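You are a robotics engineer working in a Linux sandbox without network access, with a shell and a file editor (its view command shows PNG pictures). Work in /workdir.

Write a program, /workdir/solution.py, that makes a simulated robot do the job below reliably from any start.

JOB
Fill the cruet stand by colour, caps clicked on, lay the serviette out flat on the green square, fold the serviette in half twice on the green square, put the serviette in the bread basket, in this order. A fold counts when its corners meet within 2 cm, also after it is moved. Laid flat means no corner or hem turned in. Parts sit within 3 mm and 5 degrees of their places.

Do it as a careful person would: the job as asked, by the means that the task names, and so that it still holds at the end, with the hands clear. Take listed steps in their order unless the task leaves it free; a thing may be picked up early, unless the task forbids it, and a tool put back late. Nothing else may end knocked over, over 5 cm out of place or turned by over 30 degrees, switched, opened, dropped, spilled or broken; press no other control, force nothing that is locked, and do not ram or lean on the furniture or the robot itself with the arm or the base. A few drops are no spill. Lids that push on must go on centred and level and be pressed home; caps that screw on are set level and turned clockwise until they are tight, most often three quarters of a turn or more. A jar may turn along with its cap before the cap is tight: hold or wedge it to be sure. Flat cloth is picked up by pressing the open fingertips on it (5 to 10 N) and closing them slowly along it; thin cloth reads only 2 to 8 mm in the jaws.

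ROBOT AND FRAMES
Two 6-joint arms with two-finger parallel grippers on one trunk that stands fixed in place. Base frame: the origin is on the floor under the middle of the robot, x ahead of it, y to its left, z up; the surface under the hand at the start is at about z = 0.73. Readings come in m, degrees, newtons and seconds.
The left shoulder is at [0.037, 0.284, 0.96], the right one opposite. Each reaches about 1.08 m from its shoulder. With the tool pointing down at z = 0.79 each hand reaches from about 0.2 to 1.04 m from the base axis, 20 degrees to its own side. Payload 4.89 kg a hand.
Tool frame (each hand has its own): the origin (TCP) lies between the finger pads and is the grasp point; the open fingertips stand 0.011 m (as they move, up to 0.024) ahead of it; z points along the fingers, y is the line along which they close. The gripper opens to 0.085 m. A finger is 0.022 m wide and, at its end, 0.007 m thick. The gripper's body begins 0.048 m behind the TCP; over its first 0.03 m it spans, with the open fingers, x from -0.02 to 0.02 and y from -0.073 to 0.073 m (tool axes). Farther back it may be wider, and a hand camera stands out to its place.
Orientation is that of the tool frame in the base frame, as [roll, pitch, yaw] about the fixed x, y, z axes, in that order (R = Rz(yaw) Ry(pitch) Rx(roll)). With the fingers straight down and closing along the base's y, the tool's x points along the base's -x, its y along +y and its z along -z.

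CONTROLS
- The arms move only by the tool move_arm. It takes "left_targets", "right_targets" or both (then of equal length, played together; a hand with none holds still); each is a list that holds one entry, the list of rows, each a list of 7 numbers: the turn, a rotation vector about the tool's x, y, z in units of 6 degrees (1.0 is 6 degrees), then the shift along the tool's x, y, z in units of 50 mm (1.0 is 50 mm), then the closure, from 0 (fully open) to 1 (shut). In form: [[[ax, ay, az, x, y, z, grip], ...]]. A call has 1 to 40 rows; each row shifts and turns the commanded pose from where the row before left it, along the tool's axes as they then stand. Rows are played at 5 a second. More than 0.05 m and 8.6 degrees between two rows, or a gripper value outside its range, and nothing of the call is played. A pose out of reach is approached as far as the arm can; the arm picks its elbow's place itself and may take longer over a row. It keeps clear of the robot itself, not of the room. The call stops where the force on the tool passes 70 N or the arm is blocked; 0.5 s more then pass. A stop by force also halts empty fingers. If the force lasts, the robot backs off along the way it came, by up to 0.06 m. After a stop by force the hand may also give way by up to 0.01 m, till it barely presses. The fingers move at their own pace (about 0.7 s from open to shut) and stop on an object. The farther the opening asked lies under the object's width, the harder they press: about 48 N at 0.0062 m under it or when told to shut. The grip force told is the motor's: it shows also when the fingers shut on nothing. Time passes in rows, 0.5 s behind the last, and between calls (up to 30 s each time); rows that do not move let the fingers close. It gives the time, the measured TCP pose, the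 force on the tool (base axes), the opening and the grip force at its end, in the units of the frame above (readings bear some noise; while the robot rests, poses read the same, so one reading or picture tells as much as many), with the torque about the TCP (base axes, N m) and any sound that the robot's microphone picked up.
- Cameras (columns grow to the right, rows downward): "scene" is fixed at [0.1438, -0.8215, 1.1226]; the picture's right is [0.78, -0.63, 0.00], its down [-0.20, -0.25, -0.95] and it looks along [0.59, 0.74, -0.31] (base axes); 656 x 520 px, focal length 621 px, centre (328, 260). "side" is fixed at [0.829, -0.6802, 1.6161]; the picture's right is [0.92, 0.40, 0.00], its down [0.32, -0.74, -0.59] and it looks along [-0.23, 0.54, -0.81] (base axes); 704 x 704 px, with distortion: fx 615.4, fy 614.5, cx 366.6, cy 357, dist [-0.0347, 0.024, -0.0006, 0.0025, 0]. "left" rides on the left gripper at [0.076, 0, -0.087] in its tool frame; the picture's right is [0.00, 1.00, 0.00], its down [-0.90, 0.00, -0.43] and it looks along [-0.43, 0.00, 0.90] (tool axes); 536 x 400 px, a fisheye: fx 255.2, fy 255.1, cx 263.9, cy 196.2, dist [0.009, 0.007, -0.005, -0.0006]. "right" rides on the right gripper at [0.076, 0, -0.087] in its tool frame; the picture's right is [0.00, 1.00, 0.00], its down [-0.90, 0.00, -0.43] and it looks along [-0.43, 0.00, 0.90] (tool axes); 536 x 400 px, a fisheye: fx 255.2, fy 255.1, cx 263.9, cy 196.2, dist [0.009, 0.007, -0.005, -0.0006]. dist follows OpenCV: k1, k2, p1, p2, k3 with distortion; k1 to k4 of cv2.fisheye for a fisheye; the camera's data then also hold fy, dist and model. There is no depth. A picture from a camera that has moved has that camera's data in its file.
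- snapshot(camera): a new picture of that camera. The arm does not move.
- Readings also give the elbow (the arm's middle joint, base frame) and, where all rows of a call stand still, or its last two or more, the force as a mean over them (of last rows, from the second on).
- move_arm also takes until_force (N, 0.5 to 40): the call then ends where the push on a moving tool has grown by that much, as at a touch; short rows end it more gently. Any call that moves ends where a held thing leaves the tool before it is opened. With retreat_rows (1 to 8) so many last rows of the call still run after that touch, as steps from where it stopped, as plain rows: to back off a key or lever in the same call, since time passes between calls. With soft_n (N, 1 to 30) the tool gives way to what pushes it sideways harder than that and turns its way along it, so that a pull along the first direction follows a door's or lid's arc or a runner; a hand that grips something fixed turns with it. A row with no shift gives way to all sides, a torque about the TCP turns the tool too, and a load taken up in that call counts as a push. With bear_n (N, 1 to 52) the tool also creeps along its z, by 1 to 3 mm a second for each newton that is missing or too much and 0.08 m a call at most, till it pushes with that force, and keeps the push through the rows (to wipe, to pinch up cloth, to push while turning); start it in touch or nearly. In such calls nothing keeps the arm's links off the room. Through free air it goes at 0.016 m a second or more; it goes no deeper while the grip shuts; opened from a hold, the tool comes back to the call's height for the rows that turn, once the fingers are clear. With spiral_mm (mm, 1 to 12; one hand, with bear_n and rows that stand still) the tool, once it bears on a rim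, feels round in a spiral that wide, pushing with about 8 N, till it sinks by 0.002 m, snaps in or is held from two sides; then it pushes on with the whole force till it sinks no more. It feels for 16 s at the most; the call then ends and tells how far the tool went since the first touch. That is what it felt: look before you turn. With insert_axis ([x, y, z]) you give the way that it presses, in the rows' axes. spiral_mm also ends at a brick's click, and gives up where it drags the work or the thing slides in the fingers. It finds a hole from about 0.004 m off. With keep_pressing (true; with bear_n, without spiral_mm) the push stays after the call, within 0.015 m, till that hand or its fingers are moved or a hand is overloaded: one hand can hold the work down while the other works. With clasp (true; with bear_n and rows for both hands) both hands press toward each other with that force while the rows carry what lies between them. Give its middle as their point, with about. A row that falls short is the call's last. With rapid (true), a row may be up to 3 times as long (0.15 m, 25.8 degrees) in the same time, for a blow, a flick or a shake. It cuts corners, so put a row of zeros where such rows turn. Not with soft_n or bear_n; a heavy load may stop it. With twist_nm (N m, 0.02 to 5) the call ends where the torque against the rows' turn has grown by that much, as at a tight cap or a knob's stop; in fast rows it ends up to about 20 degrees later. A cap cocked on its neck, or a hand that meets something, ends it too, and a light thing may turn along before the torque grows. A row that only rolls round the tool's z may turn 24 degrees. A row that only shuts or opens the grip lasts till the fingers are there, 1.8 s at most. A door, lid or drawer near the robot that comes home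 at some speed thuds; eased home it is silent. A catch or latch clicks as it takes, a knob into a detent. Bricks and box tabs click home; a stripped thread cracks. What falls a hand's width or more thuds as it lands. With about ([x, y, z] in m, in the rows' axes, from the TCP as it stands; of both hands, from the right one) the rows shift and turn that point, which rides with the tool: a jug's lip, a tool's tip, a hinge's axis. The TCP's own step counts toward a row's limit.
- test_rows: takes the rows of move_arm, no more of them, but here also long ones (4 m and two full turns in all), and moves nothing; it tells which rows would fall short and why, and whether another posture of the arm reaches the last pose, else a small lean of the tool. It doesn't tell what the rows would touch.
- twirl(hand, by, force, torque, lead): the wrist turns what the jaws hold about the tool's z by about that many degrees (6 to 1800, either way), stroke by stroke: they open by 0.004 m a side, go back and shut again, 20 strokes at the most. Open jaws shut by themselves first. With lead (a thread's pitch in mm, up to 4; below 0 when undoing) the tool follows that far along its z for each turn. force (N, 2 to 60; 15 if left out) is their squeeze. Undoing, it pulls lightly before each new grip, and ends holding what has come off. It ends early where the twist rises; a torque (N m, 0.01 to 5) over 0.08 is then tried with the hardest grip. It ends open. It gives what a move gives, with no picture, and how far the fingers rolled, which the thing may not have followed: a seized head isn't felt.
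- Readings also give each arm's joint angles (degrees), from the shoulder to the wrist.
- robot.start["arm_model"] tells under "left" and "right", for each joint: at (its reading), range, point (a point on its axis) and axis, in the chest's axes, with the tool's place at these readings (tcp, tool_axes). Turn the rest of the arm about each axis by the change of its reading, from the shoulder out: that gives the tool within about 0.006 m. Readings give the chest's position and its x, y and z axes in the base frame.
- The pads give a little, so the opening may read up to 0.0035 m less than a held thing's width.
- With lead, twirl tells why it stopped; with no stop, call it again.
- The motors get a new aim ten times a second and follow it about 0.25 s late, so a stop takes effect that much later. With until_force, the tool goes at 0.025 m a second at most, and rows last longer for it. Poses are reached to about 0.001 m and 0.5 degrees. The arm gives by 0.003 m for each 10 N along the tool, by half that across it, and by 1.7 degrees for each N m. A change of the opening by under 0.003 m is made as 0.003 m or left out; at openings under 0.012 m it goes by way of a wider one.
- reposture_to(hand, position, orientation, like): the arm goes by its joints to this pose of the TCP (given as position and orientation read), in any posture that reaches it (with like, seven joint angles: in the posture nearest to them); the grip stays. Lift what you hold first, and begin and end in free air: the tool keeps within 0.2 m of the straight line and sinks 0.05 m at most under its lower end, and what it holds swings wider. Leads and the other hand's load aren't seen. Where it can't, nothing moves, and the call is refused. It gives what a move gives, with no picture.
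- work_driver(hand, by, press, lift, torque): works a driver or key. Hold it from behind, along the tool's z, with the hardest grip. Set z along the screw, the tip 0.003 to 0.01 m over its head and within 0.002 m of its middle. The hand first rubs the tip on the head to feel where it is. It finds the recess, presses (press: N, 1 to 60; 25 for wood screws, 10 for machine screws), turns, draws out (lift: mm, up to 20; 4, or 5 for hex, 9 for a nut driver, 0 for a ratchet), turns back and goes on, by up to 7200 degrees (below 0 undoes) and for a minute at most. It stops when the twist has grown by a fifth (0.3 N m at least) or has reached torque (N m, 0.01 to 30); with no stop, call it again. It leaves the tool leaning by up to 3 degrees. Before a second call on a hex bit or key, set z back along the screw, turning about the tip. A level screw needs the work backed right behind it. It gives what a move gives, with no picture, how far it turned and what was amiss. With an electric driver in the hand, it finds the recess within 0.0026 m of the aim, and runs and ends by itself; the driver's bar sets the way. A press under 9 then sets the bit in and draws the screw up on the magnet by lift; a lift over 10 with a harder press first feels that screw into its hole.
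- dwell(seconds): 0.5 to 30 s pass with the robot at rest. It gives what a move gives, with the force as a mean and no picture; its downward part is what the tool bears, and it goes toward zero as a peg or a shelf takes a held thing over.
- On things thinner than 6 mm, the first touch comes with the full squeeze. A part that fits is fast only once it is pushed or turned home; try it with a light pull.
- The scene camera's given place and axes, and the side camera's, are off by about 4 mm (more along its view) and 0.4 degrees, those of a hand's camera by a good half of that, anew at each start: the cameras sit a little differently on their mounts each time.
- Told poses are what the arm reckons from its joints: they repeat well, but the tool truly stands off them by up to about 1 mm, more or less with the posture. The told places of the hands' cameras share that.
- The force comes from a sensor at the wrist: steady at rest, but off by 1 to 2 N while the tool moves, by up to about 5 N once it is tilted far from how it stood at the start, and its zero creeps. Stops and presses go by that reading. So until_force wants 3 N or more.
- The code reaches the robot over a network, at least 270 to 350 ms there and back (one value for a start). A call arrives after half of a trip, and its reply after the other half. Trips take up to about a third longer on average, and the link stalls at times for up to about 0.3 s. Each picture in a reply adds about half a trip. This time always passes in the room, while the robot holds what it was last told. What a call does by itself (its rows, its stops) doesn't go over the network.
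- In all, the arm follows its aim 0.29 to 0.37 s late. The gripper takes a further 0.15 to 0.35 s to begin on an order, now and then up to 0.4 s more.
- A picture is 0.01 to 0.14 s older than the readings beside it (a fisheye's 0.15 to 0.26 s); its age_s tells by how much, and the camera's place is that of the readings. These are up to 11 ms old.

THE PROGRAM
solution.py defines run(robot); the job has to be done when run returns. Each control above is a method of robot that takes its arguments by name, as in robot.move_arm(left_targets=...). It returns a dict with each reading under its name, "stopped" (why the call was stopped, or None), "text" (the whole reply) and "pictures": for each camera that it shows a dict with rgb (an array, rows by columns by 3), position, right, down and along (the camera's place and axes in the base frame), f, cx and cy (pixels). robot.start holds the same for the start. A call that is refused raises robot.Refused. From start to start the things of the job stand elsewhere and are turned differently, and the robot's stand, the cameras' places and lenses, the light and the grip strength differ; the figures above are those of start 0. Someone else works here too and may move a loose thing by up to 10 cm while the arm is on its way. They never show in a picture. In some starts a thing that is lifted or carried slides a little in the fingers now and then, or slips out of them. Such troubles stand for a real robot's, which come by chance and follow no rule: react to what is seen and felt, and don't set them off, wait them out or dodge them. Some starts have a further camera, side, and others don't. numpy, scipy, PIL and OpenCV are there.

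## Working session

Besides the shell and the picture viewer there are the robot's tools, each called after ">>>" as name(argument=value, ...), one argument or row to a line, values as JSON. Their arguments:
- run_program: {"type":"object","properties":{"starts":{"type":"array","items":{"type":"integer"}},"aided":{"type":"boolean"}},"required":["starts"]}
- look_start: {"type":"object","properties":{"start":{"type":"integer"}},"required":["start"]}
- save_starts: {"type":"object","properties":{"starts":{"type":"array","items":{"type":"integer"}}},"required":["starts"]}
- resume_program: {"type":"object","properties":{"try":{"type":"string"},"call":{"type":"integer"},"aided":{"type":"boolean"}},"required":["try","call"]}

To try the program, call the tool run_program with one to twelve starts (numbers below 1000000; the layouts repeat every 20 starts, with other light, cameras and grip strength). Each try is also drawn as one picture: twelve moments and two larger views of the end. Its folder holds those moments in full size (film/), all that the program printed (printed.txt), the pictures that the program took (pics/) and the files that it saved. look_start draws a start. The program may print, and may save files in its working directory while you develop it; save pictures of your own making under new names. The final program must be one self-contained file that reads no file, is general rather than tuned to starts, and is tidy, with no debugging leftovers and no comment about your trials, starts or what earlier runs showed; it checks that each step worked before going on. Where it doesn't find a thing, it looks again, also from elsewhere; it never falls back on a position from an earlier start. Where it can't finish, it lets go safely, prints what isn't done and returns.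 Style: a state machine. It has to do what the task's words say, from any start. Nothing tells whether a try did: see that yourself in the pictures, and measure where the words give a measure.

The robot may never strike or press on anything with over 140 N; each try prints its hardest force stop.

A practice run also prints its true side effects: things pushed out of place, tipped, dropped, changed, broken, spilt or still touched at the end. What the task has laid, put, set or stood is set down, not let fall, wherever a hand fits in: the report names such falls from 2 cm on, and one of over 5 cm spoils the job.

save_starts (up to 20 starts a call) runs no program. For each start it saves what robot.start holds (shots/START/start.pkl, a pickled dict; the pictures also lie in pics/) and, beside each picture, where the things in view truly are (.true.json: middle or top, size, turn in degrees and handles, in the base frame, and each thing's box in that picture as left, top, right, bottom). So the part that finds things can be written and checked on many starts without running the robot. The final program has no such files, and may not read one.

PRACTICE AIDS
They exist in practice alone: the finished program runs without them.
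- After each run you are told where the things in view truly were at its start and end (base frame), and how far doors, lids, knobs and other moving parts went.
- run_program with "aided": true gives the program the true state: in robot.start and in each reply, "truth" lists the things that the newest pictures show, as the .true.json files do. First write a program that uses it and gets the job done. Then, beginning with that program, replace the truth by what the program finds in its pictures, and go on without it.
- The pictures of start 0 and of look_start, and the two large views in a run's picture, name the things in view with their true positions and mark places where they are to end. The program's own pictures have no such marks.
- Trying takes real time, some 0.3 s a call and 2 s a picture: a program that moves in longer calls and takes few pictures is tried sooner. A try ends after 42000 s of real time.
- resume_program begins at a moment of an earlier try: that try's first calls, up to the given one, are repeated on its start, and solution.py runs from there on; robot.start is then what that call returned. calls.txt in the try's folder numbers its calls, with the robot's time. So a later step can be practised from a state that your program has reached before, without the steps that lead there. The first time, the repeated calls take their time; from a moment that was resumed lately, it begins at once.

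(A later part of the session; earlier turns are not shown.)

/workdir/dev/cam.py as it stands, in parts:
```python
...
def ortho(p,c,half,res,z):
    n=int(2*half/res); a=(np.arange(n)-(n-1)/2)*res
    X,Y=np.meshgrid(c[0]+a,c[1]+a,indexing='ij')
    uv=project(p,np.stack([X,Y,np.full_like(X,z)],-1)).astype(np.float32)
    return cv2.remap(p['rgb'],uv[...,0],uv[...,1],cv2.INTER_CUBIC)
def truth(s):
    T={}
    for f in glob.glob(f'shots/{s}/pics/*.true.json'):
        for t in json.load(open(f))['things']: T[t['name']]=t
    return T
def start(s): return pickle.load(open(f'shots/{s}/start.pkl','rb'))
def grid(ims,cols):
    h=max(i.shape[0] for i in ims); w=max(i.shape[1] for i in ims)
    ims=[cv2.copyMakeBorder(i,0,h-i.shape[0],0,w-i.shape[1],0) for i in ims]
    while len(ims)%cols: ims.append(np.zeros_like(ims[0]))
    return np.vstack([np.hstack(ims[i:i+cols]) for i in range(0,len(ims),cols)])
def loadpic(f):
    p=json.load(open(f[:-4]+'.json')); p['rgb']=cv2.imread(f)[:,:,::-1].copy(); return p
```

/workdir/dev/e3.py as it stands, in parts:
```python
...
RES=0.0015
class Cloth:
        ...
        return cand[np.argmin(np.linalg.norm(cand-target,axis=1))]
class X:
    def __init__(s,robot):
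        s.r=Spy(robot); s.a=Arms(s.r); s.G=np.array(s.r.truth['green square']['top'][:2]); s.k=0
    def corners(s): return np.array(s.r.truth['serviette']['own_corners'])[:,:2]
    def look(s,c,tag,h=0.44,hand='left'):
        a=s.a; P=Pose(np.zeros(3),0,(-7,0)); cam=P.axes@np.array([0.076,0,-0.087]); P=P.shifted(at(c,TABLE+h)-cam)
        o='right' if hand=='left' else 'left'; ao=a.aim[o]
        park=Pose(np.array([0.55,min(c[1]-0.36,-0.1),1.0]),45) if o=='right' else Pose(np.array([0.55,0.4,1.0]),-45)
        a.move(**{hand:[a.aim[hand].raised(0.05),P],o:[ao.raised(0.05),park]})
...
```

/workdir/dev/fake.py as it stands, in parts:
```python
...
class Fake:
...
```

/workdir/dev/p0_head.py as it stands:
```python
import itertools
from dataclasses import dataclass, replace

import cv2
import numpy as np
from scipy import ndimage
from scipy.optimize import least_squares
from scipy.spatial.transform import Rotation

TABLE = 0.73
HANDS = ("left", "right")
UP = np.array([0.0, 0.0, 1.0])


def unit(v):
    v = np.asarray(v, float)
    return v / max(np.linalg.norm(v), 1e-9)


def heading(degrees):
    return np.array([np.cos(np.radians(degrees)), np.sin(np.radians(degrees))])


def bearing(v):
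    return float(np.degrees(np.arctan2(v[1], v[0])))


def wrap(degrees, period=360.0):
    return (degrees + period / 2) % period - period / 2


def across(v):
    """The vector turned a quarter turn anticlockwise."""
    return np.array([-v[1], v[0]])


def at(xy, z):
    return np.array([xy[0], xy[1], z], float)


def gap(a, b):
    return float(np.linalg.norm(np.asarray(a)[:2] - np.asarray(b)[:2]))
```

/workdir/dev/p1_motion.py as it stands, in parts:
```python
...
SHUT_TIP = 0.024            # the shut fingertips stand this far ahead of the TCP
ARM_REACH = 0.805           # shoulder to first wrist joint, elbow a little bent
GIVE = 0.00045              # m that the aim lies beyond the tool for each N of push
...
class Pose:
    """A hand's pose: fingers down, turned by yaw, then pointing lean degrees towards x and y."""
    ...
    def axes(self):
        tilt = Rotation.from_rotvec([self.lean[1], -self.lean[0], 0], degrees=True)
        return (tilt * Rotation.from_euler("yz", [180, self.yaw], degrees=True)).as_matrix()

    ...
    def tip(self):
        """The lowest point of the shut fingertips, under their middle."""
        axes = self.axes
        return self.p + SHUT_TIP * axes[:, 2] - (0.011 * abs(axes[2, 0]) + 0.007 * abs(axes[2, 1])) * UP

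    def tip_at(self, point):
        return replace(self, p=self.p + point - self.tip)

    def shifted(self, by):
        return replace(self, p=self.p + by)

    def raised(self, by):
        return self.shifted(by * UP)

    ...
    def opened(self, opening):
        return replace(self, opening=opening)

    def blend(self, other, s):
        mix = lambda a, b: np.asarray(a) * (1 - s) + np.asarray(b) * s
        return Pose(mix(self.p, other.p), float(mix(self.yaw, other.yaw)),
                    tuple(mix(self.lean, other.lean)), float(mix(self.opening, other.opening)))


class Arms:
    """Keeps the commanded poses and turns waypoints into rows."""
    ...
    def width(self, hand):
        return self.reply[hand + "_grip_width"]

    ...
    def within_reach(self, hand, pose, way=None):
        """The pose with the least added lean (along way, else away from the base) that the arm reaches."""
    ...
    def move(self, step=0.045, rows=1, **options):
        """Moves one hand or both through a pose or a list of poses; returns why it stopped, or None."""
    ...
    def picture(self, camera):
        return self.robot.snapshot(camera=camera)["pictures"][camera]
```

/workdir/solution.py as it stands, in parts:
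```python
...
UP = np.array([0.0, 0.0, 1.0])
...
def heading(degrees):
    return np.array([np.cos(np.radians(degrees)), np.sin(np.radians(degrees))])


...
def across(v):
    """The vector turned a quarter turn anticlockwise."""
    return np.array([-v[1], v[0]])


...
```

```bash
cd /workdir; cat > dev/spy.py <<'E'
import time
LOG=open('log.txt','w')
def log(*a): print(*a,file=LOG,flush=True)
def say(*a): print(*a,flush=True); log(*a)
class Spy:
    """Development wrapper: logs every call and keeps the newest truth."""
    def __init__(s,robot):
        s.r=robot; s.start=robot.start; s.Refused=robot.Refused; s.n=0; s.truth={}; s.note(robot.start); s.t0=time.time(); s.clock=robot.start['clock']
    def note(s,rep):
        for t in rep.get('truth') or []: s.truth[t['name']]=t
    def __getattr__(s,name):
        def f(**k):
            rep=getattr(s.r,name)(**k); s.n+=1; s.note(rep); c=rep.get('clock',s.clock)
            opts={a:b for a,b in k.items() if not a.endswith('_targets')}
            st=(rep.get('stopped') or '').replace('the force on the tool changed by as much as was asked; the commanded pose now lies on the row\'s line, as far along as the tool got','touch')
            log(f"#{s.n} t{time.time()-s.t0:.0f} c{c:.1f} {name if name!='move_arm' else 'mv'} {opts or ''} {st}",
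              *[f"{h[0].upper()}{rep[h+'_position']} F{rep[h+'_ft_force']} w{rep[h+'_grip_width']}" for h in('left','right') if h+'_targets' in k and h+'_position' in rep],
              *[l for l in rep['text'].split('\n') if not l.startswith(('clock','left_','right_','left joints','right joints','chest','stopped','taken'))])
            s.clock=c
            return rep
        return f
E
python3 - <<'E'
s=open('/workdir/dev/e3.py').read()
head=s[:s.index('class X:')]
open('/workdir/dev/lab.py','w').write(head+'''
class Lab:
    def __init__(s,robot,G=None):
        s.r=Spy(robot); s.a=Arms(s.r); s.k=0
        s.G=np.array(s.r.truth['green square']['top'][:2] if G is None else G)
    def corners(s): return np.array(s.r.truth['serviette']['own_corners'])[:,:2]
    def look(s,c,tag,h=0.44,hand='left',scene=False):
        a=s.a; P=Pose(np.zeros(3),0,(-7,0)); cam=P.axes@np.array([0.076,0,-0.087]); P=P.shifted(at(c,TABLE+h)-cam)
        o='right' if hand=='left' else 'left'; ao=a.aim[o]
        park=Pose(np.array([0.55,min(c[1]-0.36,-0.1),1.0]),45) if o=='right' else Pose(np.array([0.55,0.4,1.0]),-45)
        a.move(**{hand:[a.aim[hand].raised(0.05),P],o:[ao.raised(0.05),park]})
        p=a.picture(hand); cl=Cloth(p,c); t=s.r.truth['serviette']; C=s.corners()
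        say('LOOK',tag,'A%.4f'%cl.area,t['lies_open'],t['top_z'],'sides',[round(gap(C[i],C[i-1]),3) for i in range(4)],'z',[q[2] for q in t['own_corners']]); log(t['own_corners'])
        im=np.clip(cl.im,0,255).astype(np.uint8)[:,:,::-1].copy(); s.k+=1
        for i,q in enumerate(C):
            j=((q-cl.o)/RES)[::-1].round().astype(int); cv2.circle(im,tuple(map(int,j)),2,(255,0,0),1)
        cv2.putText(im,tag,(55,345),0,0.5,(0,0,255),1)
        cv2.imwrite(f'look_{s.k:02d}_{tag}.png',im)
        if scene: a.picture('scene')
        return cl
    def pose(s,h,xy,z,yaw,lean=(0,0),way=None,o=0.0):
        return s.a.within_reach(h,Pose(np.zeros(3),yaw,tuple(lean),o).tip_at(at(xy,TABLE+z)),way)
    def hold(s,h,xy,yaw,lean,force=10):
        P=s.pose(h,xy,0.005,yaw,lean,way=lean if np.any(lean) else None)
        s.a.move(**{h:[P.raised(0.12),P.raised(0.03),P]})
        s.a.move(**{h:P},rows=3,bear_n=force,keep_pressing=True)
    def wipe(s,h,p0,p1,z=0.0035,force=None,step=0.01,yaw=None,lean=(0,0)):
        a=s.a; yaw=wrap(bearing(p1-p0)+90,180) if yaw is None else yaw
        P=s.pose(h,p0,z,yaw,lean); Q=s.pose(h,p1,z,yaw,lean)
        a.move(**{h:[P.raised(0.10),P.raised(0.02),P]})
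        if force:
            a.move(**{h:P},rows=2,bear_n=force)
            a.move(**{h:a.aim[h].shifted(Q.p-P.p)},step=step,bear_n=force)
        else: a.move(**{h:Q},step=step)
        a.move(**{h:a.aim[h].raised(0.05)})
''')
E
cat > dev/e4.py <<'E'
def run(robot):
    L=Lab(robot,(0.65,0.2)); a=L.a; v=lambda *x:np.array(x); c=v(0.61,0.19)
    L.look(c,'s0',0.40,scene=True)
    L.hold('right',v(0.68,0.15),90,(0,20))
    L.wipe('left',v(0.58,0.26),v(0.42,0.32))
    L.look(c,'clear',0.40,scene=True)
    L.hold('left',v(0.68,0.22),-90,(0,-20))
    L.wipe('right',v(0.58,0.09),v(0.42,0.02),force=3)
    L.look(c,'press',0.40,scene=True)
    C=L.corners(); q=C[3]; u=unit(C.mean(0)-q)
    L.wipe('right',q-0.010*u,q+0.05*u,force=5,step=0.005,z=0.012)
    L.look(c,'under',0.40,scene=True)
E
cat > dev/mk.sh <<'E'
#!/bin/bash
cd /workdir; cat dev/p0_head.py dev/p1_motion.py dev/spy.py dev/lab.py "$@" > solution.py
E
chmod +x dev/mk.sh; dev/mk.sh dev/e4.py; mkdir -p /tmp/w; cd /tmp/w; python3 -c "
import sys; sys.path.insert(0,'/workdir/dev')
from fake import *
import solution
solution.Cloth=lambda p,c: type('C',(),dict(area=0,im=np.zeros((400,400,3)),o=np.zeros(2)))
solution.run(Fake(9))"
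```

```text
Traceback (most recent call last):
  File "<string>", line 6, in <module>
    solution.run(Fake(9))
                 ~~~~^^^
  File "/workdir/dev/fake.py", line 8, in __init__
    s.start=start(k); s.start['truth']=list(truth(k).values()); s.rep=dict(s.start); s.k=k
            ~~~~~^^^
  File "/workdir/dev/cam.py", line 26, in start
    def start(s): return pickle.load(open(f'shots/{s}/start.pkl','rb'))
                                     ~~~~^^^^^^^^^^^^^^^^^^^^^^^^^^^^^
FileNotFoundError: [Errno 2] No such file or directory: 'shots/9/start.pkl'
```

>>> resume_program(
  try="004_start9",
  call=39,
  aided=true,
)

```text
start 9: the program ran to its end; ended at 188 s after 27 calls; force stops 0; side effects: none; picture: runs/005_start9/film.png
truly, at the start (base frame, m): cruet stand middle [0.641, -0.484, 0.742], turned -86.0 degrees; oil cruet middle [0.525, -0.561, 0.78], turned 3.0 degrees; vinegar cruet middle [0.475, -0.366, 0.78], turned -98.0 degrees; salt cruet middle [0.538, -0.411, 0.757], turned -69.0 degrees; pepper cruet middle [0.519, -0.501, 0.757], turned 1.0 degrees; oil cap middle [0.471, -0.434, 0.739], turned 88.0 degrees; vinegar cap middle [0.454, -0.482, 0.739], turned 148.0 degrees; salt cap middle [0.443, -0.551, 0.739], turned 54.0 degrees; pepper cap middle [0.503, -0.189, 0.739], turned 16.0 degrees; serviette middle [0.629, -0.142, 0.746], its own corners [[0.628, -0.069, 0.731], [0.547, -0.125, 0.731], [0.613, -0.278, 0.731], [0.719, -0.163, 0.731]], 35% lying open; green square top [0.65, 0.2, 0.73], turned -90.0 degrees; basket top [0.803, -0.47, 0.734], turned -90.0 degrees
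truly, at the end (base frame, m): cruet stand middle [0.641, -0.484, 0.742], turned -86.0 degrees; oil cruet middle [0.525, -0.561, 0.78], turned 3.0 degrees; vinegar cruet middle [0.475, -0.366, 0.78], turned -98.0 degrees; salt cruet middle [0.538, -0.411, 0.757], turned -69.0 degrees; pepper cruet middle [0.519, -0.501, 0.757], turned 1.0 degrees; oil cap middle [0.471, -0.434, 0.739], turned 88.0 degrees; vinegar cap middle [0.454, -0.482, 0.739], turned 148.0 degrees; salt cap middle [0.443, -0.551, 0.739], turned 54.0 degrees; pepper cap middle [0.503, -0.189, 0.739], turned 16.0 degrees; serviette middle [0.589, 0.195, 0.732], its own corners [[0.717, 0.354, 0.731], [0.459, 0.284, 0.731], [0.507, 0.038, 0.731], [0.698, 0.095, 0.731]], 81% lying open; green square top [0.65, 0.2, 0.73], turned -90.0 degrees; basket top [0.803, -0.47, 0.734], turned -90.0 degrees
LOOK s0 A0.0749 0.85 0.756 sides [0.265, 0.26, 0.251, 0.25] z [0.731, 0.751, 0.731, 0.731]
LOOK clear A0.0733 0.84 0.756 sides [0.269, 0.263, 0.245, 0.246] z [0.731, 0.731, 0.731, 0.731]
LOOK press A0.0700 0.81 0.748 sides [0.26, 0.267, 0.251, 0.199] z [0.731, 0.731, 0.731, 0.731]
LOOK under A0.0700 0.81 0.748 sides [0.26, 0.267, 0.251, 0.199] z [0.731, 0.731, 0.731, 0.731]
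```

```bash
cd /workdir; sed -i "s#f'shots/#f'/workdir/shots/#g" dev/cam.py; cut -c1-200 runs/005_start9/log.txt; python3 - <<'E'
import cv2,glob,numpy as np,sys
sys.path.insert(0,'dev')
from cam import *
ims=[cv2.resize(cv2.imread(f)[50:350,50:350],None,fx=1.6,fy=1.6,interpolation=cv2.INTER_CUBIC) for f in sorted(glob.glob('runs/005_start9/look_*.png'))]
sc=[cv2.resize(cv2.imread(f)[120:260,70:310],(480,280),interpolation=cv2.INTER_CUBIC) for f in sorted(glob.glob('runs/005_start9/pics/*scene.png'))[-4:]]
cv2.imwrite('/tmp/a.png',np.vstack([np.hstack(ims),np.hstack(sc)]))
E
```

```text
#1 t10 c135.1 mv   L[0.6751, 0.1894, 1.0341] F[0.5, 0.1, 0.7] w0.0853 R[0.5493, -0.17, 1.0] F[-0.3, -0.2, 1.4] w0.0853
#2 t13 c135.1 snapshot {'camera': 'left'} 
LOOK s0 A0.0749 0.85 0.756 sides [0.265, 0.26, 0.251, 0.25] z [0.731, 0.751, 0.731, 0.731]
[[0.731, 0.358, 0.731], [0.479, 0.295, 0.751], [0.487, 0.044, 0.731], [0.732, 0.093, 0.731]]
#3 t17 c135.1 snapshot {'camera': 'scene'} 
#4 t34 c139.4 mv   R[0.6807, 0.1415, 0.7606] F[0.7, 0.0, 1.1] w0.0
#5 t47 c140.9 mv {'bear_n': 10, 'keep_pressing': True}  R[0.6818, 0.1435, 0.7572] F[-0.2, -1.3, 9.3] w0.0
#6 t86 c144.4 mv   L[0.5793, 0.2591, 0.7571] F[0.0, -0.1, 0.6] w0.0
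#7 t145 c149.1 mv   L[0.419, 0.3191, 0.7573] F[0.8, -0.1, 0.4] w0.0
#8 t159 c150.6 mv   L[0.4195, 0.3189, 0.8082] F[1.0, 0.6, -0.4] w0.0
#9 t175 c153.8 mv   L[0.6745, 0.1894, 1.0342] F[0.2, -0.1, -1.0] w0.0853 R[0.5493, -0.1698, 0.998] F[0.1, -0.2, 1.0] w0.0853
#10 t178 c153.8 snapshot {'camera': 'left'} 
LOOK clear A0.0733 0.84 0.756 sides [0.269, 0.263, 0.245, 0.246] z [0.731, 0.731, 0.731, 0.731]
[[0.705, 0.362, 0.731], [0.453, 0.286, 0.731], [0.491, 0.044, 0.731], [0.732, 0.094, 0.731]]
#11 t181 c153.8 snapshot {'camera': 'scene'} 
#12 t193 c159.0 mv   L[0.6798, 0.227, 0.7608] F[0.3, -0.1, 0.5] w0.0
#13 t204 c160.6 mv {'bear_n': 10, 'keep_pressing': True}  L[0.6801, 0.2243, 0.7568] F[-1.4, 2.5, 14.8] w0.0
#14 t254 c165.0 mv   R[0.5812, 0.0903, 0.7587] F[0.7, 0.0, 0.8] w0.0
#15 t271 c166.4 mv {'bear_n': 3}  R[0.5796, 0.0897, 0.7572] F[0.4, -0.3, 1.8] w0.0
#16 t334 c171.0 mv {'bear_n': 3}  R[0.4202, 0.0205, 0.7539] F[2.0, -0.4, 2.6] w0.0
#17 t350 c172.4 mv   R[0.4191, 0.0204, 0.8035] F[-0.3, 0.3, 0.4] w0.0
#18 t372 c176.6 mv   L[0.6745, 0.191, 1.0371] F[0.7, 0.0, -0.1] w0.0853 R[0.5488, -0.1699, 1.0003] F[0.7, -0.4, 0.9] w0.0853
#19 t375 c176.6 snapshot {'camera': 'left'} 
LOOK press A0.0700 0.81 0.748 sides [0.26, 0.267, 0.251, 0.199] z [0.731, 0.731, 0.731, 0.731]
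[[0.717, 0.354, 0.731], [0.459, 0.284, 0.731], [0.507, 0.038, 0.731], [0.698, 0.095, 0.731]]
#20 t378 c176.6 snapshot {'camera': 'scene'} 
#21 t389 c180.5 mv   R[0.6996, 0.078, 0.8703] F[-0.3, -0.2, 0.6] w0.0 right hand out of reach, approached as far as the arm can: row 8 (row 8: the arm would meet the other arm; short by 0.012 m and 0.
#22 t394 c181.7 mv {'bear_n': 5}  R[0.6996, 0.0779, 0.8703] F[0.1, -0.1, 0.4] w0.0 right hand out of reach, approached as far as the arm can: row 1 (row 1: the arm would meet the robot's body; short b
#23 t399 c182.9 mv {'bear_n': 5}  R[0.6996, 0.0779, 0.8703] F[0.2, 0.3, 0.3] w0.0 right hand out of reach, approached as far as the arm can: row 1 (row 1: the arm would meet the robot's body; short by
#24 t405 c184.3 mv   R[0.6995, 0.0778, 0.9204] F[1.0, -0.7, 0.4] w0.0
#25 t421 c187.2 mv   L[0.6752, 0.1901, 1.0349] F[0.1, 0.6, 0.7] w0.0853 R[0.5487, -0.1684, 1.0003] F[-0.1, 0.4, 1.5] w0.0848
#26 t425 c187.2 snapshot {'camera': 'left'} 
LOOK under A0.0700 0.81 0.748 sides [0.26, 0.267, 0.251, 0.199] z [0.731, 0.731, 0.731, 0.731]
[[0.717, 0.354, 0.731], [0.459, 0.284, 0.731], [0.507, 0.038, 0.731], [0.698, 0.095, 0.731]]
#27 t429 c187.2 snapshot {'camera': 'scene'} 
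```

View /tmp/a.png

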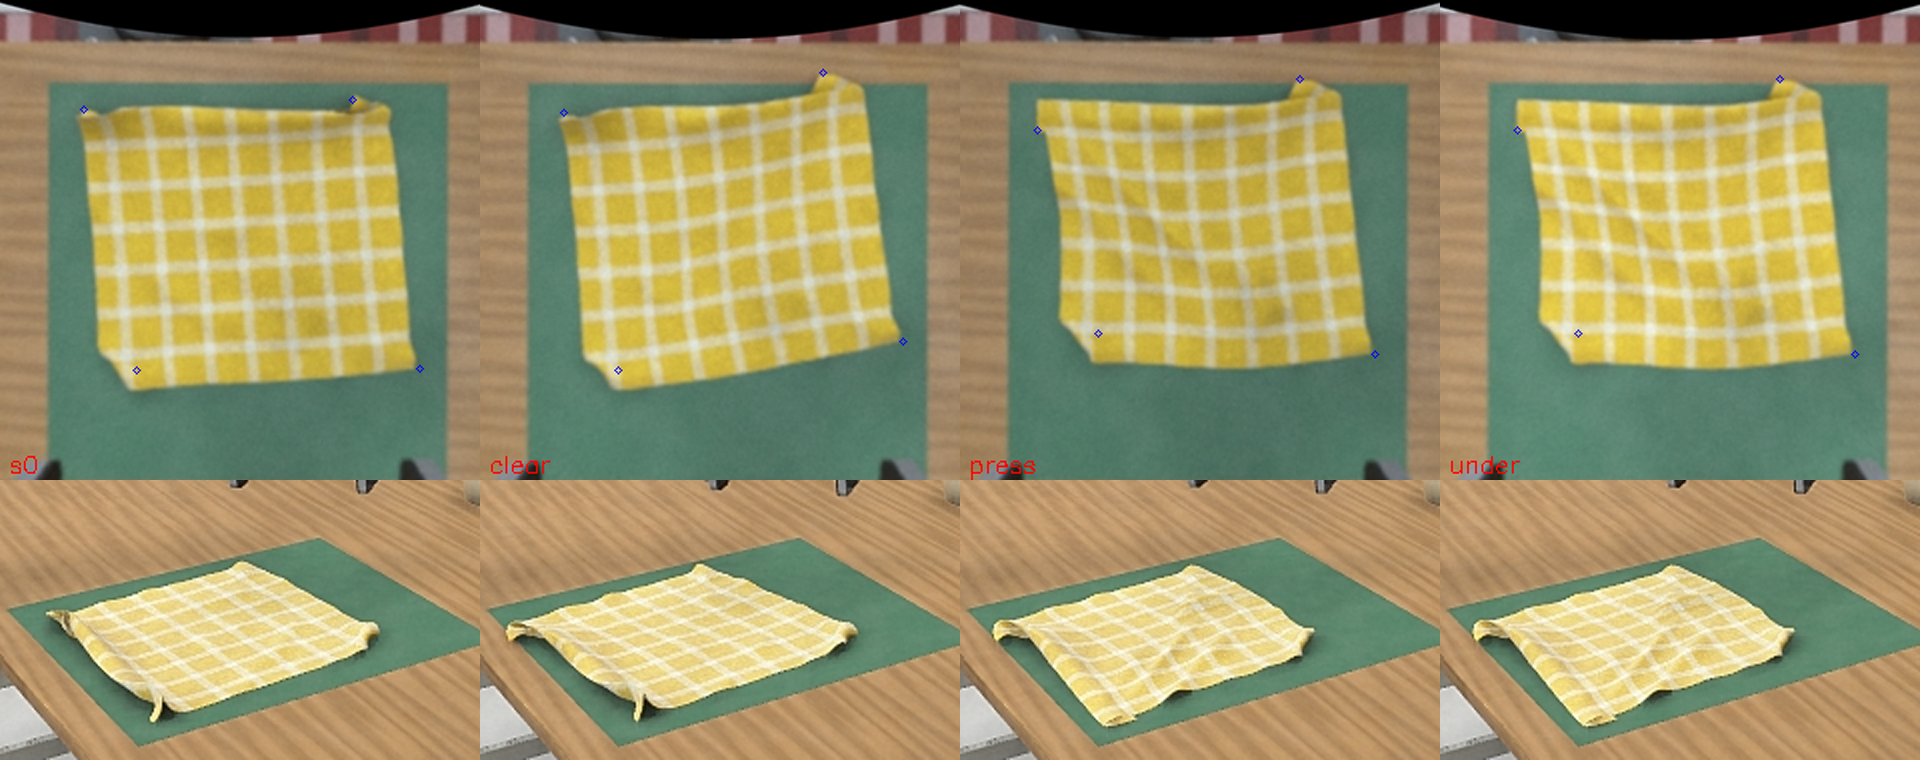

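```bash
cd /workdir; python3 - <<'E'
import cv2,glob,numpy as np,sys,re
sys.path.insert(0,'dev')
from cam import *
ims=[]
for s in range(12):
    p=loadpic(f'runs/004_start{s}/pics/002_left.png'); T=truth(s)['serviette']; c=np.array(T['centre'][:2])
    i=ortho(p,c,0.16,0.0007,0.738)[:,:,::-1].copy()
    for k,q in enumerate(T['own_corners']):
        j=((np.array(q[:2])-c+0.16)/0.0007)[::-1].astype(int); cv2.circle(i,tuple(map(int,j)),3,(255,0,0),1); cv2.putText(i,str(k),tuple(map(int,j+4)),0,0.5,(255,0,0),1)
    cv2.putText(i,f'{s}',(5,20),0,0.7,(0,0,255),2); ims.append(i)
cv2.imwrite('/tmp/a.png',grid(ims,4))
E
```

```text
(no output)
```

View /tmp/a.png

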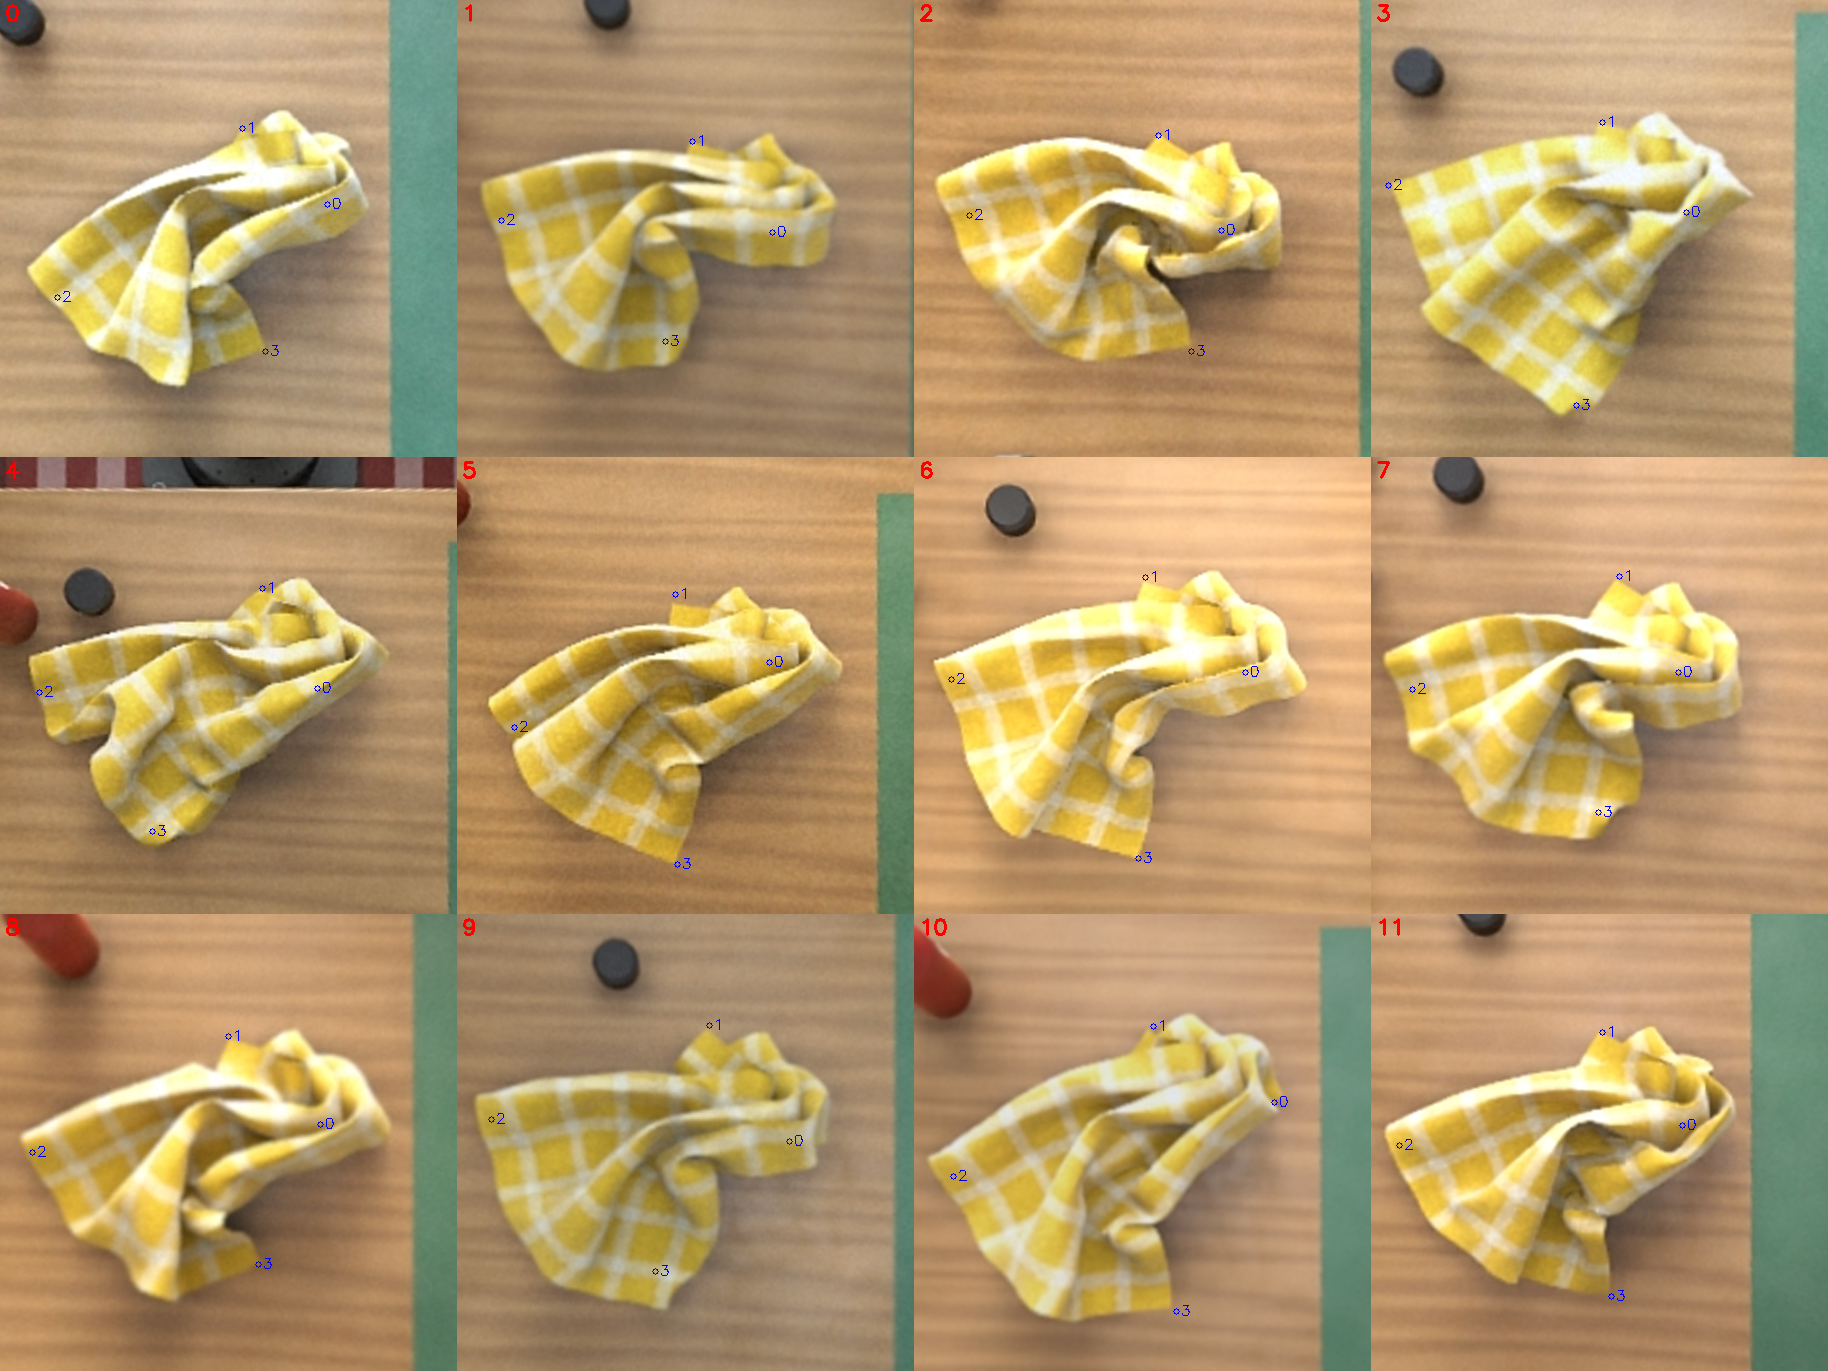

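```bash
cd /workdir; python3 - <<'E'
import cv2,glob,numpy as np,sys,re,ast
sys.path.insert(0,'dev')
from cam import *
ims=[]
for s in (0,2,4,6,8,10,1,3,5,7,9,11):
    f=sorted(glob.glob(f'runs/004_start{s}/pics/*_left.png'))[2]; p=loadpic(f)
    l=[l for l in open(f'runs/004_start{s}/printed.txt') if l.startswith('LOOK r0')][0]; C=np.array(ast.literal_eval(l[l.index('[['):]))[:,:2]
    c=(C.max(0)+C.min(0))/2+[0,0.01]
    i=ortho(p,c,0.21,0.00095,0.735)[:,:,::-1].copy()
    for k,q in enumerate(C):
        j=((np.array(q[:2])-c+0.21)/0.00095)[::-1].astype(int); cv2.circle(i,tuple(map(int,j)),3,(255,0,0),1); cv2.putText(i,str(k),tuple(map(int,j+4)),0,0.5,(255,0,0),1)
    cv2.putText(i,f'{s}',(5,20),0,0.7,(0,0,255),2); ims.append(i)
cv2.imwrite('/tmp/a.png',grid(ims,4))
E
```

```text
(no output)
```

View /tmp/a.png

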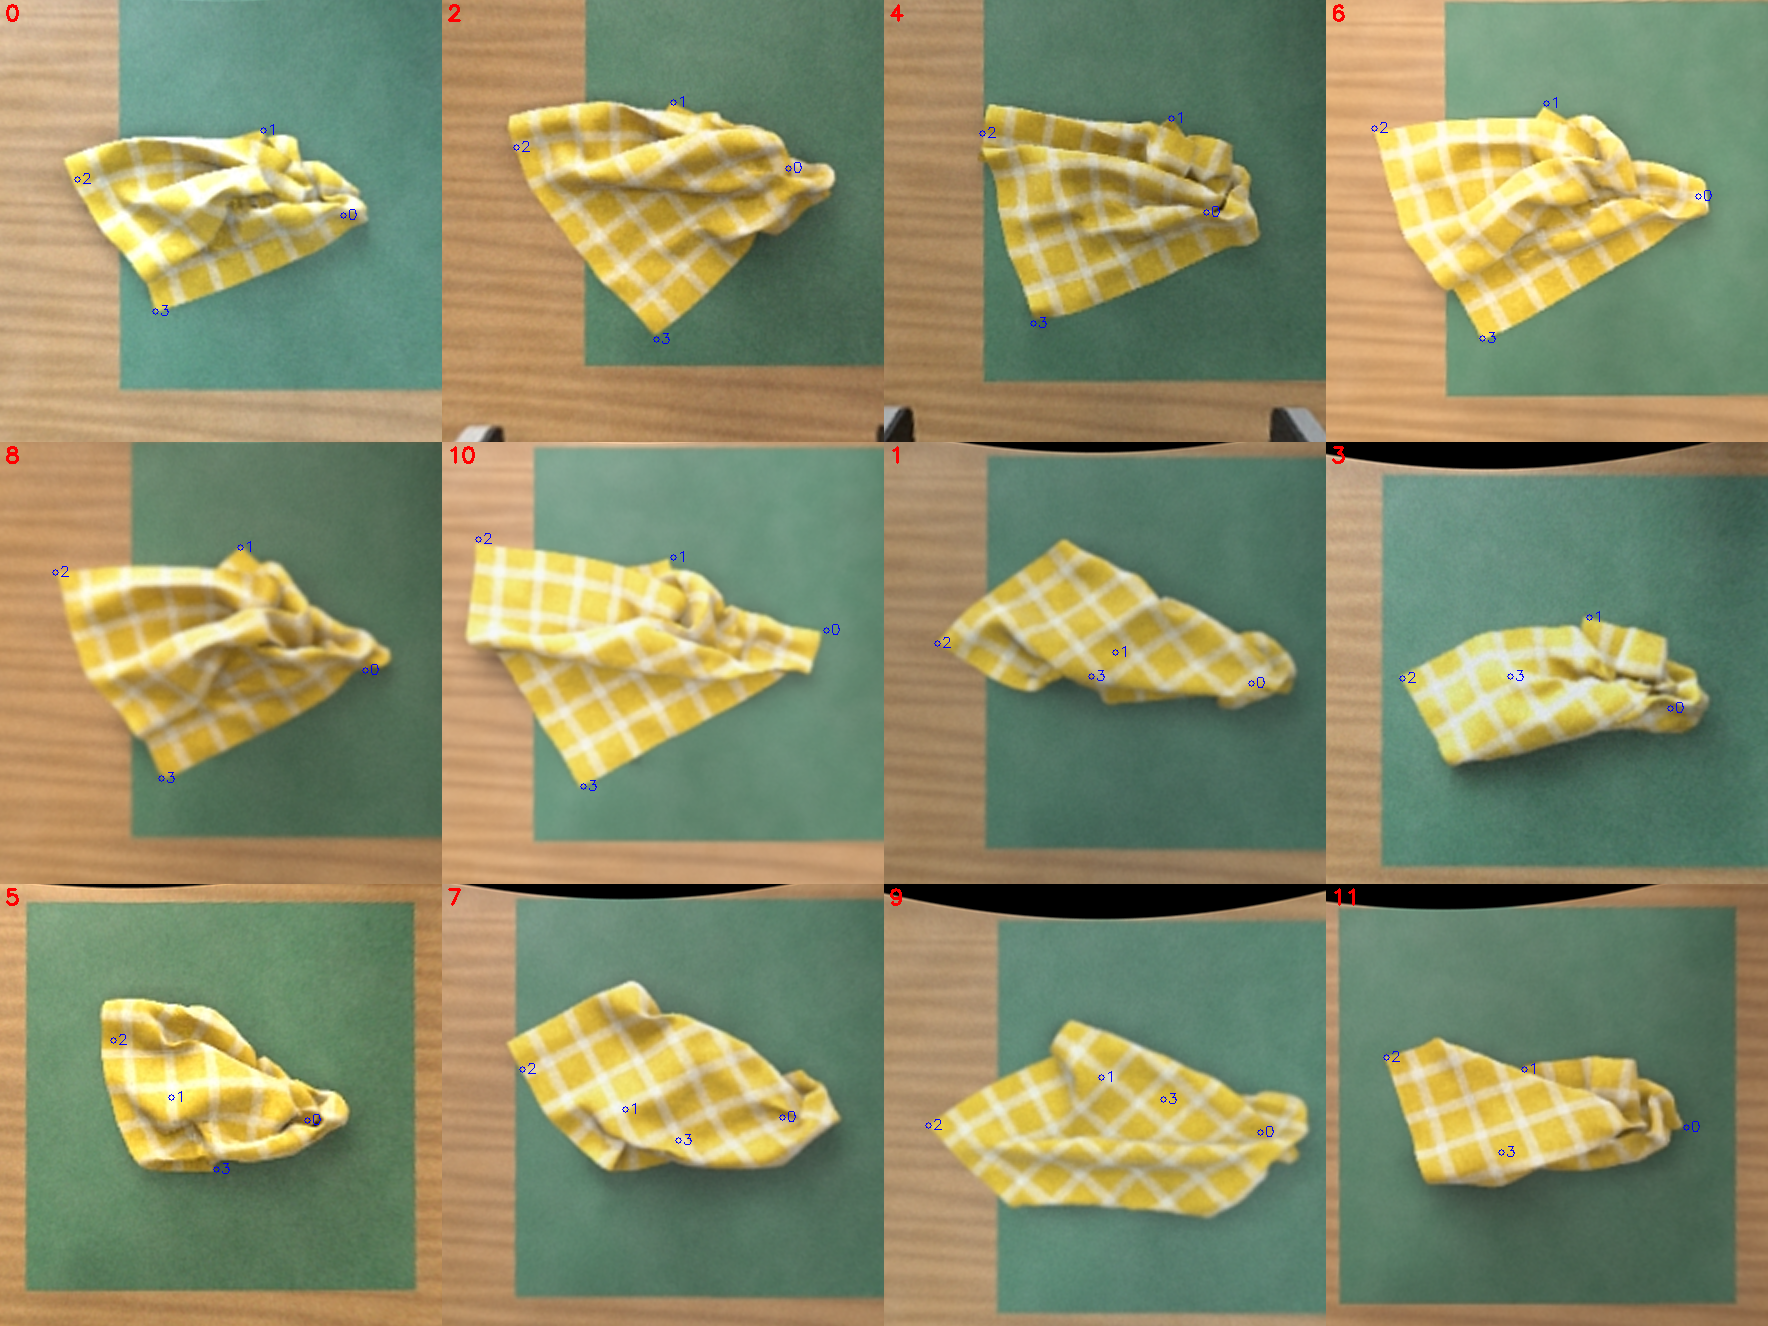

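```bash
cd /workdir; python3 - <<'E'
import re
s=open('dev/p1_motion.py').read()
s=s.replace('''        """The lowest point of the shut fingertips, under their middle."""
        axes = self.axes
        return self.p + SHUT_TIP * axes[:, 2] - (0.011 * abs(axes[2, 0]) + 0.007 * abs(axes[2, 1])) * UP
''','''        """The point midway between the fingertips, at the height of their lowest edge."""
        axes, half = self.axes, self.opening / 2
        ahead = SHUT_TIP - LINK + np.sqrt(LINK ** 2 - (half - 0.005) ** 2)
        return self.p + ahead * axes[:, 2] - (0.011 * abs(axes[2, 0]) + (half + 0.007) * abs(axes[2, 1])) * UP
''')
s=s.replace('''ARM_REACH =''','''LINK = 0.057                # the fingers swing on links this long
ARM_REACH =''')
s=s.replace('''    def blend(''','''    def spread(self, opening):
        """Another opening, with the fingertips kept at their height."""
        return self.opened(opening).tip_at(self.tip)

    def blend(''')
open('dev/p1_motion.py','w').write(s)
E
cat >> dev/lab.py <<'E'
    def park(s,h):
        a=s.a; a.move(**{h:[a.aim[h].raised(0.05),Pose(np.array([0.5,0.62,1.05]),-45,opening=0.03) if h=='left' else Pose(np.array([0.5,-0.25,1.05]),45,opening=0.03)]})
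    def pinch(s,P,w,force=7,rows=8):
        a=s.a; P={h:p.spread(w) for h,p in P.items()}
        a.move(**{h:[p.raised(0.10),p.raised(0.03),p.raised(0.003)] for h,p in P.items()})
        for h in P:
            p=a.aim[h]; a.move(**{h:[p]*3+[p.spread(w*(1-k/rows)) for k in range(1,rows+1)]},bear_n=force)
        a.move(**{h:a.aim[h].raised(0.02) for h in P},step=0.01)
        say('PINCH',w,force,{h:a.width(h) for h in P}); return {h:a.width(h)>0.0009 for h in P}
    def unpinch(s,h,w=0.06,force=5,rows=10):
        a=s.a; p=a.aim[h]
        a.move(**{h:[p]*3+[p.spread(w*k/rows) for k in range(1,rows+1)]},bear_n=force)
E
cat > dev/e4.py <<'E'
def run(robot):
    L=Lab(robot,(0.65,0.2)); a=L.a; v=lambda *x:np.array(x); c=v(0.61,0.19)
    a.picture('left'); C=L.corners(); L.park('right')
    q=v(0.728,0.353); u=heading(-140)
    P=L.pose('left',q+0.036*u,0,wrap(bearing(u),180)); L.pinch({'left':P},0.04)
    a.move(left=P.raised(0.08)); a.picture('scene'); a.move(left=[P.raised(0.03).shifted(at(-0.01*u,0)),P.raised(0.006).shifted(at(-0.01*u,0))],step=0.02)
    L.unpinch('left'); a.move(left=a.aim['left'].raised(0.03),step=0.02)
    L.look(c,'diag',0.40,scene=True); C=L.corners(); L.park('right')
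    e=unit(C[0]-C[3]); q=C[0]-0.13*across(-e)-0.016*e
    P=L.pose('left',q,0,bearing(e)-180); L.pinch({'left':P},0.04)
    a.move(left=P.raised(0.06)); a.picture('scene'); a.move(left=[P.raised(0.03),P.raised(0.006)],step=0.02)
    L.unpinch('left'); a.move(left=a.aim['left'].raised(0.03),step=0.02)
    L.look(c,'mid',0.40,scene=True); C=L.corners(); L.park('right')
    q=C[3]; u=unit(C.mean(0)-q)
    L.wipe('left',q-0.008*u,q+0.05*u,force=5,step=0.005,z=0.012)
    L.look(c,'under',0.40,scene=True)
E
cat > dev/chk.sh <<'E'
#!/bin/bash
mkdir -p /tmp/w; cd /tmp/w; python3 -c "
import sys; sys.path.insert(0,'/workdir/dev')
from fake import *
import solution
if '$2'!='real': solution.Cloth=lambda p,c: type('C',(),dict(area=0,im=np.zeros((400,400,3)),o=np.zeros(2)))
solution.run(Fake(${1:-9}))" | tail -${3:-3}
E
cat > dev/v9.py <<'E'
import cv2,glob,numpy as np,sys
sys.path.insert(0,'/workdir/dev')
from cam import *
r=sys.argv[1]
ims=[cv2.resize(cv2.imread(f)[50:350,50:350],None,fx=1.6,fy=1.6,interpolation=cv2.INTER_CUBIC) for f in sorted(glob.glob(f'runs/{r}/look_*.png'))]
sc=[cv2.resize(cv2.imread(f)[80:260,70:310],(480,360),interpolation=cv2.INTER_CUBIC) for f in sorted(glob.glob(f'runs/{r}/pics/*scene.png')) if '000_' not in f]
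cv2.imwrite('/tmp/a.png',grid([grid(ims,4),grid(sc,4)],1)[:480*((len(ims)+3)//4)*0+10000] if 0 else np.vstack([grid(ims,4),grid(sc,4)]))
E
chmod +x dev/chk.sh; dev/mk.sh dev/e4.py; dev/chk.sh
```

```text
PINCH 0.04 7 {'left': 0.0016}
LOOK mid A0.0000 0.35 0.781 sides [0.131, 0.098, 0.167, 0.156] z [0.731, 0.731, 0.731, 0.731]
LOOK under A0.0000 0.35 0.781 sides [0.131, 0.098, 0.167, 0.156] z [0.731, 0.731, 0.731, 0.731]
```

>>> resume_program(
  try="004_start9",
  call=39,
  aided=true,
)

```text
start 9: the program ran to its end; ended at 215 s after 33 calls; force stops 0; side effects: none; picture: runs/006_start9/film.png
truly, at the start (base frame, m): cruet stand middle [0.641, -0.484, 0.742], turned -86.0 degrees; oil cruet middle [0.525, -0.561, 0.78], turned 3.0 degrees; vinegar cruet middle [0.475, -0.366, 0.78], turned -98.0 degrees; salt cruet middle [0.538, -0.411, 0.757], turned -69.0 degrees; pepper cruet middle [0.519, -0.501, 0.757], turned 1.0 degrees; oil cap middle [0.471, -0.434, 0.739], turned 88.0 degrees; vinegar cap middle [0.454, -0.482, 0.739], turned 148.0 degrees; salt cap middle [0.443, -0.551, 0.739], turned 54.0 degrees; pepper cap middle [0.503, -0.189, 0.739], turned 16.0 degrees; serviette middle [0.629, -0.142, 0.746], its own corners [[0.628, -0.069, 0.731], [0.547, -0.125, 0.731], [0.613, -0.278, 0.731], [0.719, -0.163, 0.731]], 35% lying open; green square top [0.65, 0.2, 0.73], turned -90.0 degrees; basket top [0.803, -0.47, 0.734], turned -90.0 degrees
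truly, at the end (base frame, m): cruet stand middle [0.641, -0.484, 0.742], turned -86.0 degrees; oil cruet middle [0.525, -0.561, 0.78], turned 3.0 degrees; vinegar cruet middle [0.475, -0.366, 0.78], turned -98.0 degrees; salt cruet middle [0.538, -0.411, 0.757], turned -69.0 degrees; pepper cruet middle [0.519, -0.501, 0.757], turned 1.0 degrees; oil cap middle [0.471, -0.434, 0.739], turned 88.0 degrees; vinegar cap middle [0.454, -0.482, 0.739], turned 148.0 degrees; salt cap middle [0.443, -0.551, 0.739], turned 54.0 degrees; pepper cap middle [0.503, -0.189, 0.739], turned 16.0 degrees; serviette middle [0.612, 0.222, 0.735], its own corners [[0.719, 0.388, 0.731], [0.503, 0.309, 0.755], [0.485, 0.062, 0.731], [0.733, 0.142, 0.731]], 77% lying open; green square top [0.65, 0.2, 0.73], turned -90.0 degrees; basket top [0.803, -0.47, 0.734], turned -90.0 degrees
PINCH 0.04 7 {'left': 0.002}
LOOK diag A0.0671 0.77 0.757 sides [0.237, 0.236, 0.253, 0.265] z [0.731, 0.755, 0.731, 0.731]
PINCH 0.04 7 {'left': 0.0015}
LOOK mid A0.0692 0.79 0.755 sides [0.257, 0.23, 0.248, 0.268] z [0.731, 0.754, 0.731, 0.731]
LOOK under A0.0670 0.77 0.755 sides [0.246, 0.23, 0.248, 0.261] z [0.731, 0.755, 0.731, 0.731]
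```

```bash
cd /workdir; cut -c1-170 runs/006_start9/log.txt; python3 dev/v9.py 006_start9
```

```text
#1 t4 c132.8 snapshot {'camera': 'left'} 
#2 t15 c135.9 mv   R[0.5, -0.2496, 1.0502] F[1.0, -0.1, -0.1] w0.0305
#3 t31 c138.8 mv   L[0.7, 0.3287, 0.7542] F[0.4, -0.2, 0.4] w0.0405
#4 t167 c148.9 mv {'bear_n': 7}  L[0.7003, 0.3287, 0.7553] F[0.1, -0.9, 6.1] w0.002
#5 t187 c150.3 mv   L[0.7001, 0.3288, 0.7723] F[0.4, -0.3, -0.4] w0.002
PINCH 0.04 7 {'left': 0.002}
#6 t207 c151.7 mv   L[0.6998, 0.329, 0.8337] F[0.0, 0.1, -0.4] w0.002
#7 t214 c151.7 snapshot {'camera': 'scene'} 
#8 t246 c154.2 mv   L[0.7072, 0.335, 0.7597] F[0.6, 0.2, 1.4] w0.002
#9 t321 c159.4 mv {'bear_n': 5}  L[0.7072, 0.3349, 0.7501] F[0.0, -0.4, 3.6] w0.0605
#10 t340 c160.8 mv   L[0.7073, 0.335, 0.7787] F[0.5, 0.3, -0.4] w0.06
#11 t354 c163.5 mv   L[0.6752, 0.1909, 1.0354] F[0.8, 0.8, 0.0] w0.0848 R[0.5499, -0.17, 1.0] F[0.2, 0.1, 0.9] w0.0853
#12 t357 c163.5 snapshot {'camera': 'left'} 
LOOK diag A0.0671 0.77 0.757 sides [0.237, 0.236, 0.253, 0.265] z [0.731, 0.755, 0.731, 0.731]
[[0.73, 0.37, 0.731], [0.504, 0.303, 0.755], [0.492, 0.05, 0.731], [0.744, 0.133, 0.731]]
#13 t361 c163.5 snapshot {'camera': 'scene'} 
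#14 t370 c166.7 mv   R[0.4997, -0.2503, 1.0498] F[0.9, 0.2, -0.2] w0.03
#15 t386 c170.5 mv   L[0.6011, 0.3465, 0.7545] F[0.6, -0.9, 0.7] w0.0405
#16 t496 c183.2 mv {'bear_n': 7}  L[0.6016, 0.3464, 0.7548] F[-1.4, 0.3, 7.2] w0.0015
#17 t510 c184.6 mv   L[0.6011, 0.3464, 0.772] F[0.5, 0.0, -0.5] w0.0015
PINCH 0.04 7 {'left': 0.0015}
#18 t520 c185.8 mv   L[0.601, 0.3466, 0.8144] F[0.4, 0.5, -0.7] w0.0015
#19 t524 c185.8 snapshot {'camera': 'scene'} 
#20 t540 c188.1 mv   L[0.6001, 0.3462, 0.7608] F[0.3, 0.0, 0.4] w0.0015
#21 t580 c192.3 mv {'bear_n': 5}  L[0.6006, 0.3462, 0.7499] F[-0.5, -0.5, 4.7] w0.0605
#22 t592 c193.8 mv   L[0.6008, 0.3467, 0.7789] F[0.5, 0.5, -1.1] w0.06
#23 t603 c197.5 mv   L[0.6754, 0.1907, 1.0361] F[0.6, 0.5, -0.2] w0.0853 R[0.5505, -0.1698, 0.9994] F[0.4, -0.3, 0.9] w0.0853
#24 t607 c197.5 snapshot {'camera': 'left'} 
LOOK mid A0.0692 0.79 0.755 sides [0.257, 0.23, 0.248, 0.268] z [0.731, 0.754, 0.731, 0.731]
[[0.719, 0.388, 0.731], [0.503, 0.309, 0.754], [0.485, 0.062, 0.731], [0.744, 0.132, 0.731]]
#25 t610 c197.5 snapshot {'camera': 'scene'} 
#26 t623 c201.3 mv   R[0.5001, -0.2498, 1.0501] F[0.7, 0.2, 0.7] w0.0295
#27 t641 c204.3 mv   L[0.7495, 0.1266, 0.7651] F[0.3, -0.4, 0.6] w0.0
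#28 t655 c205.7 mv {'bear_n': 5}  L[0.7503, 0.1276, 0.7624] F[0.1, 0.3, 0.2] w0.0
#29 t701 c209.2 mv {'bear_n': 5}  L[0.704, 0.1598, 0.7553] F[1.7, -1.0, 4.9] w0.0
#30 t720 c210.6 mv   L[0.7027, 0.1605, 0.8024] F[0.2, 0.2, -0.6] w0.0
#31 t734 c213.4 mv   L[0.6764, 0.1907, 1.0348] F[0.2, 0.2, -0.2] w0.0848 R[0.5504, -0.1696, 0.9998] F[0.3, 0.1, 1.0] w0.0853
#32 t738 c213.4 snapshot {'camera': 'left'} 
LOOK under A0.0670 0.77 0.755 sides [0.246, 0.23, 0.248, 0.261] z [0.731, 0.755, 0.731, 0.731]
[[0.719, 0.388, 0.731], [0.503, 0.309, 0.755], [0.485, 0.062, 0.731], [0.733, 0.142, 0.731]]
#33 t742 c213.4 snapshot {'camera': 'scene'} 
```

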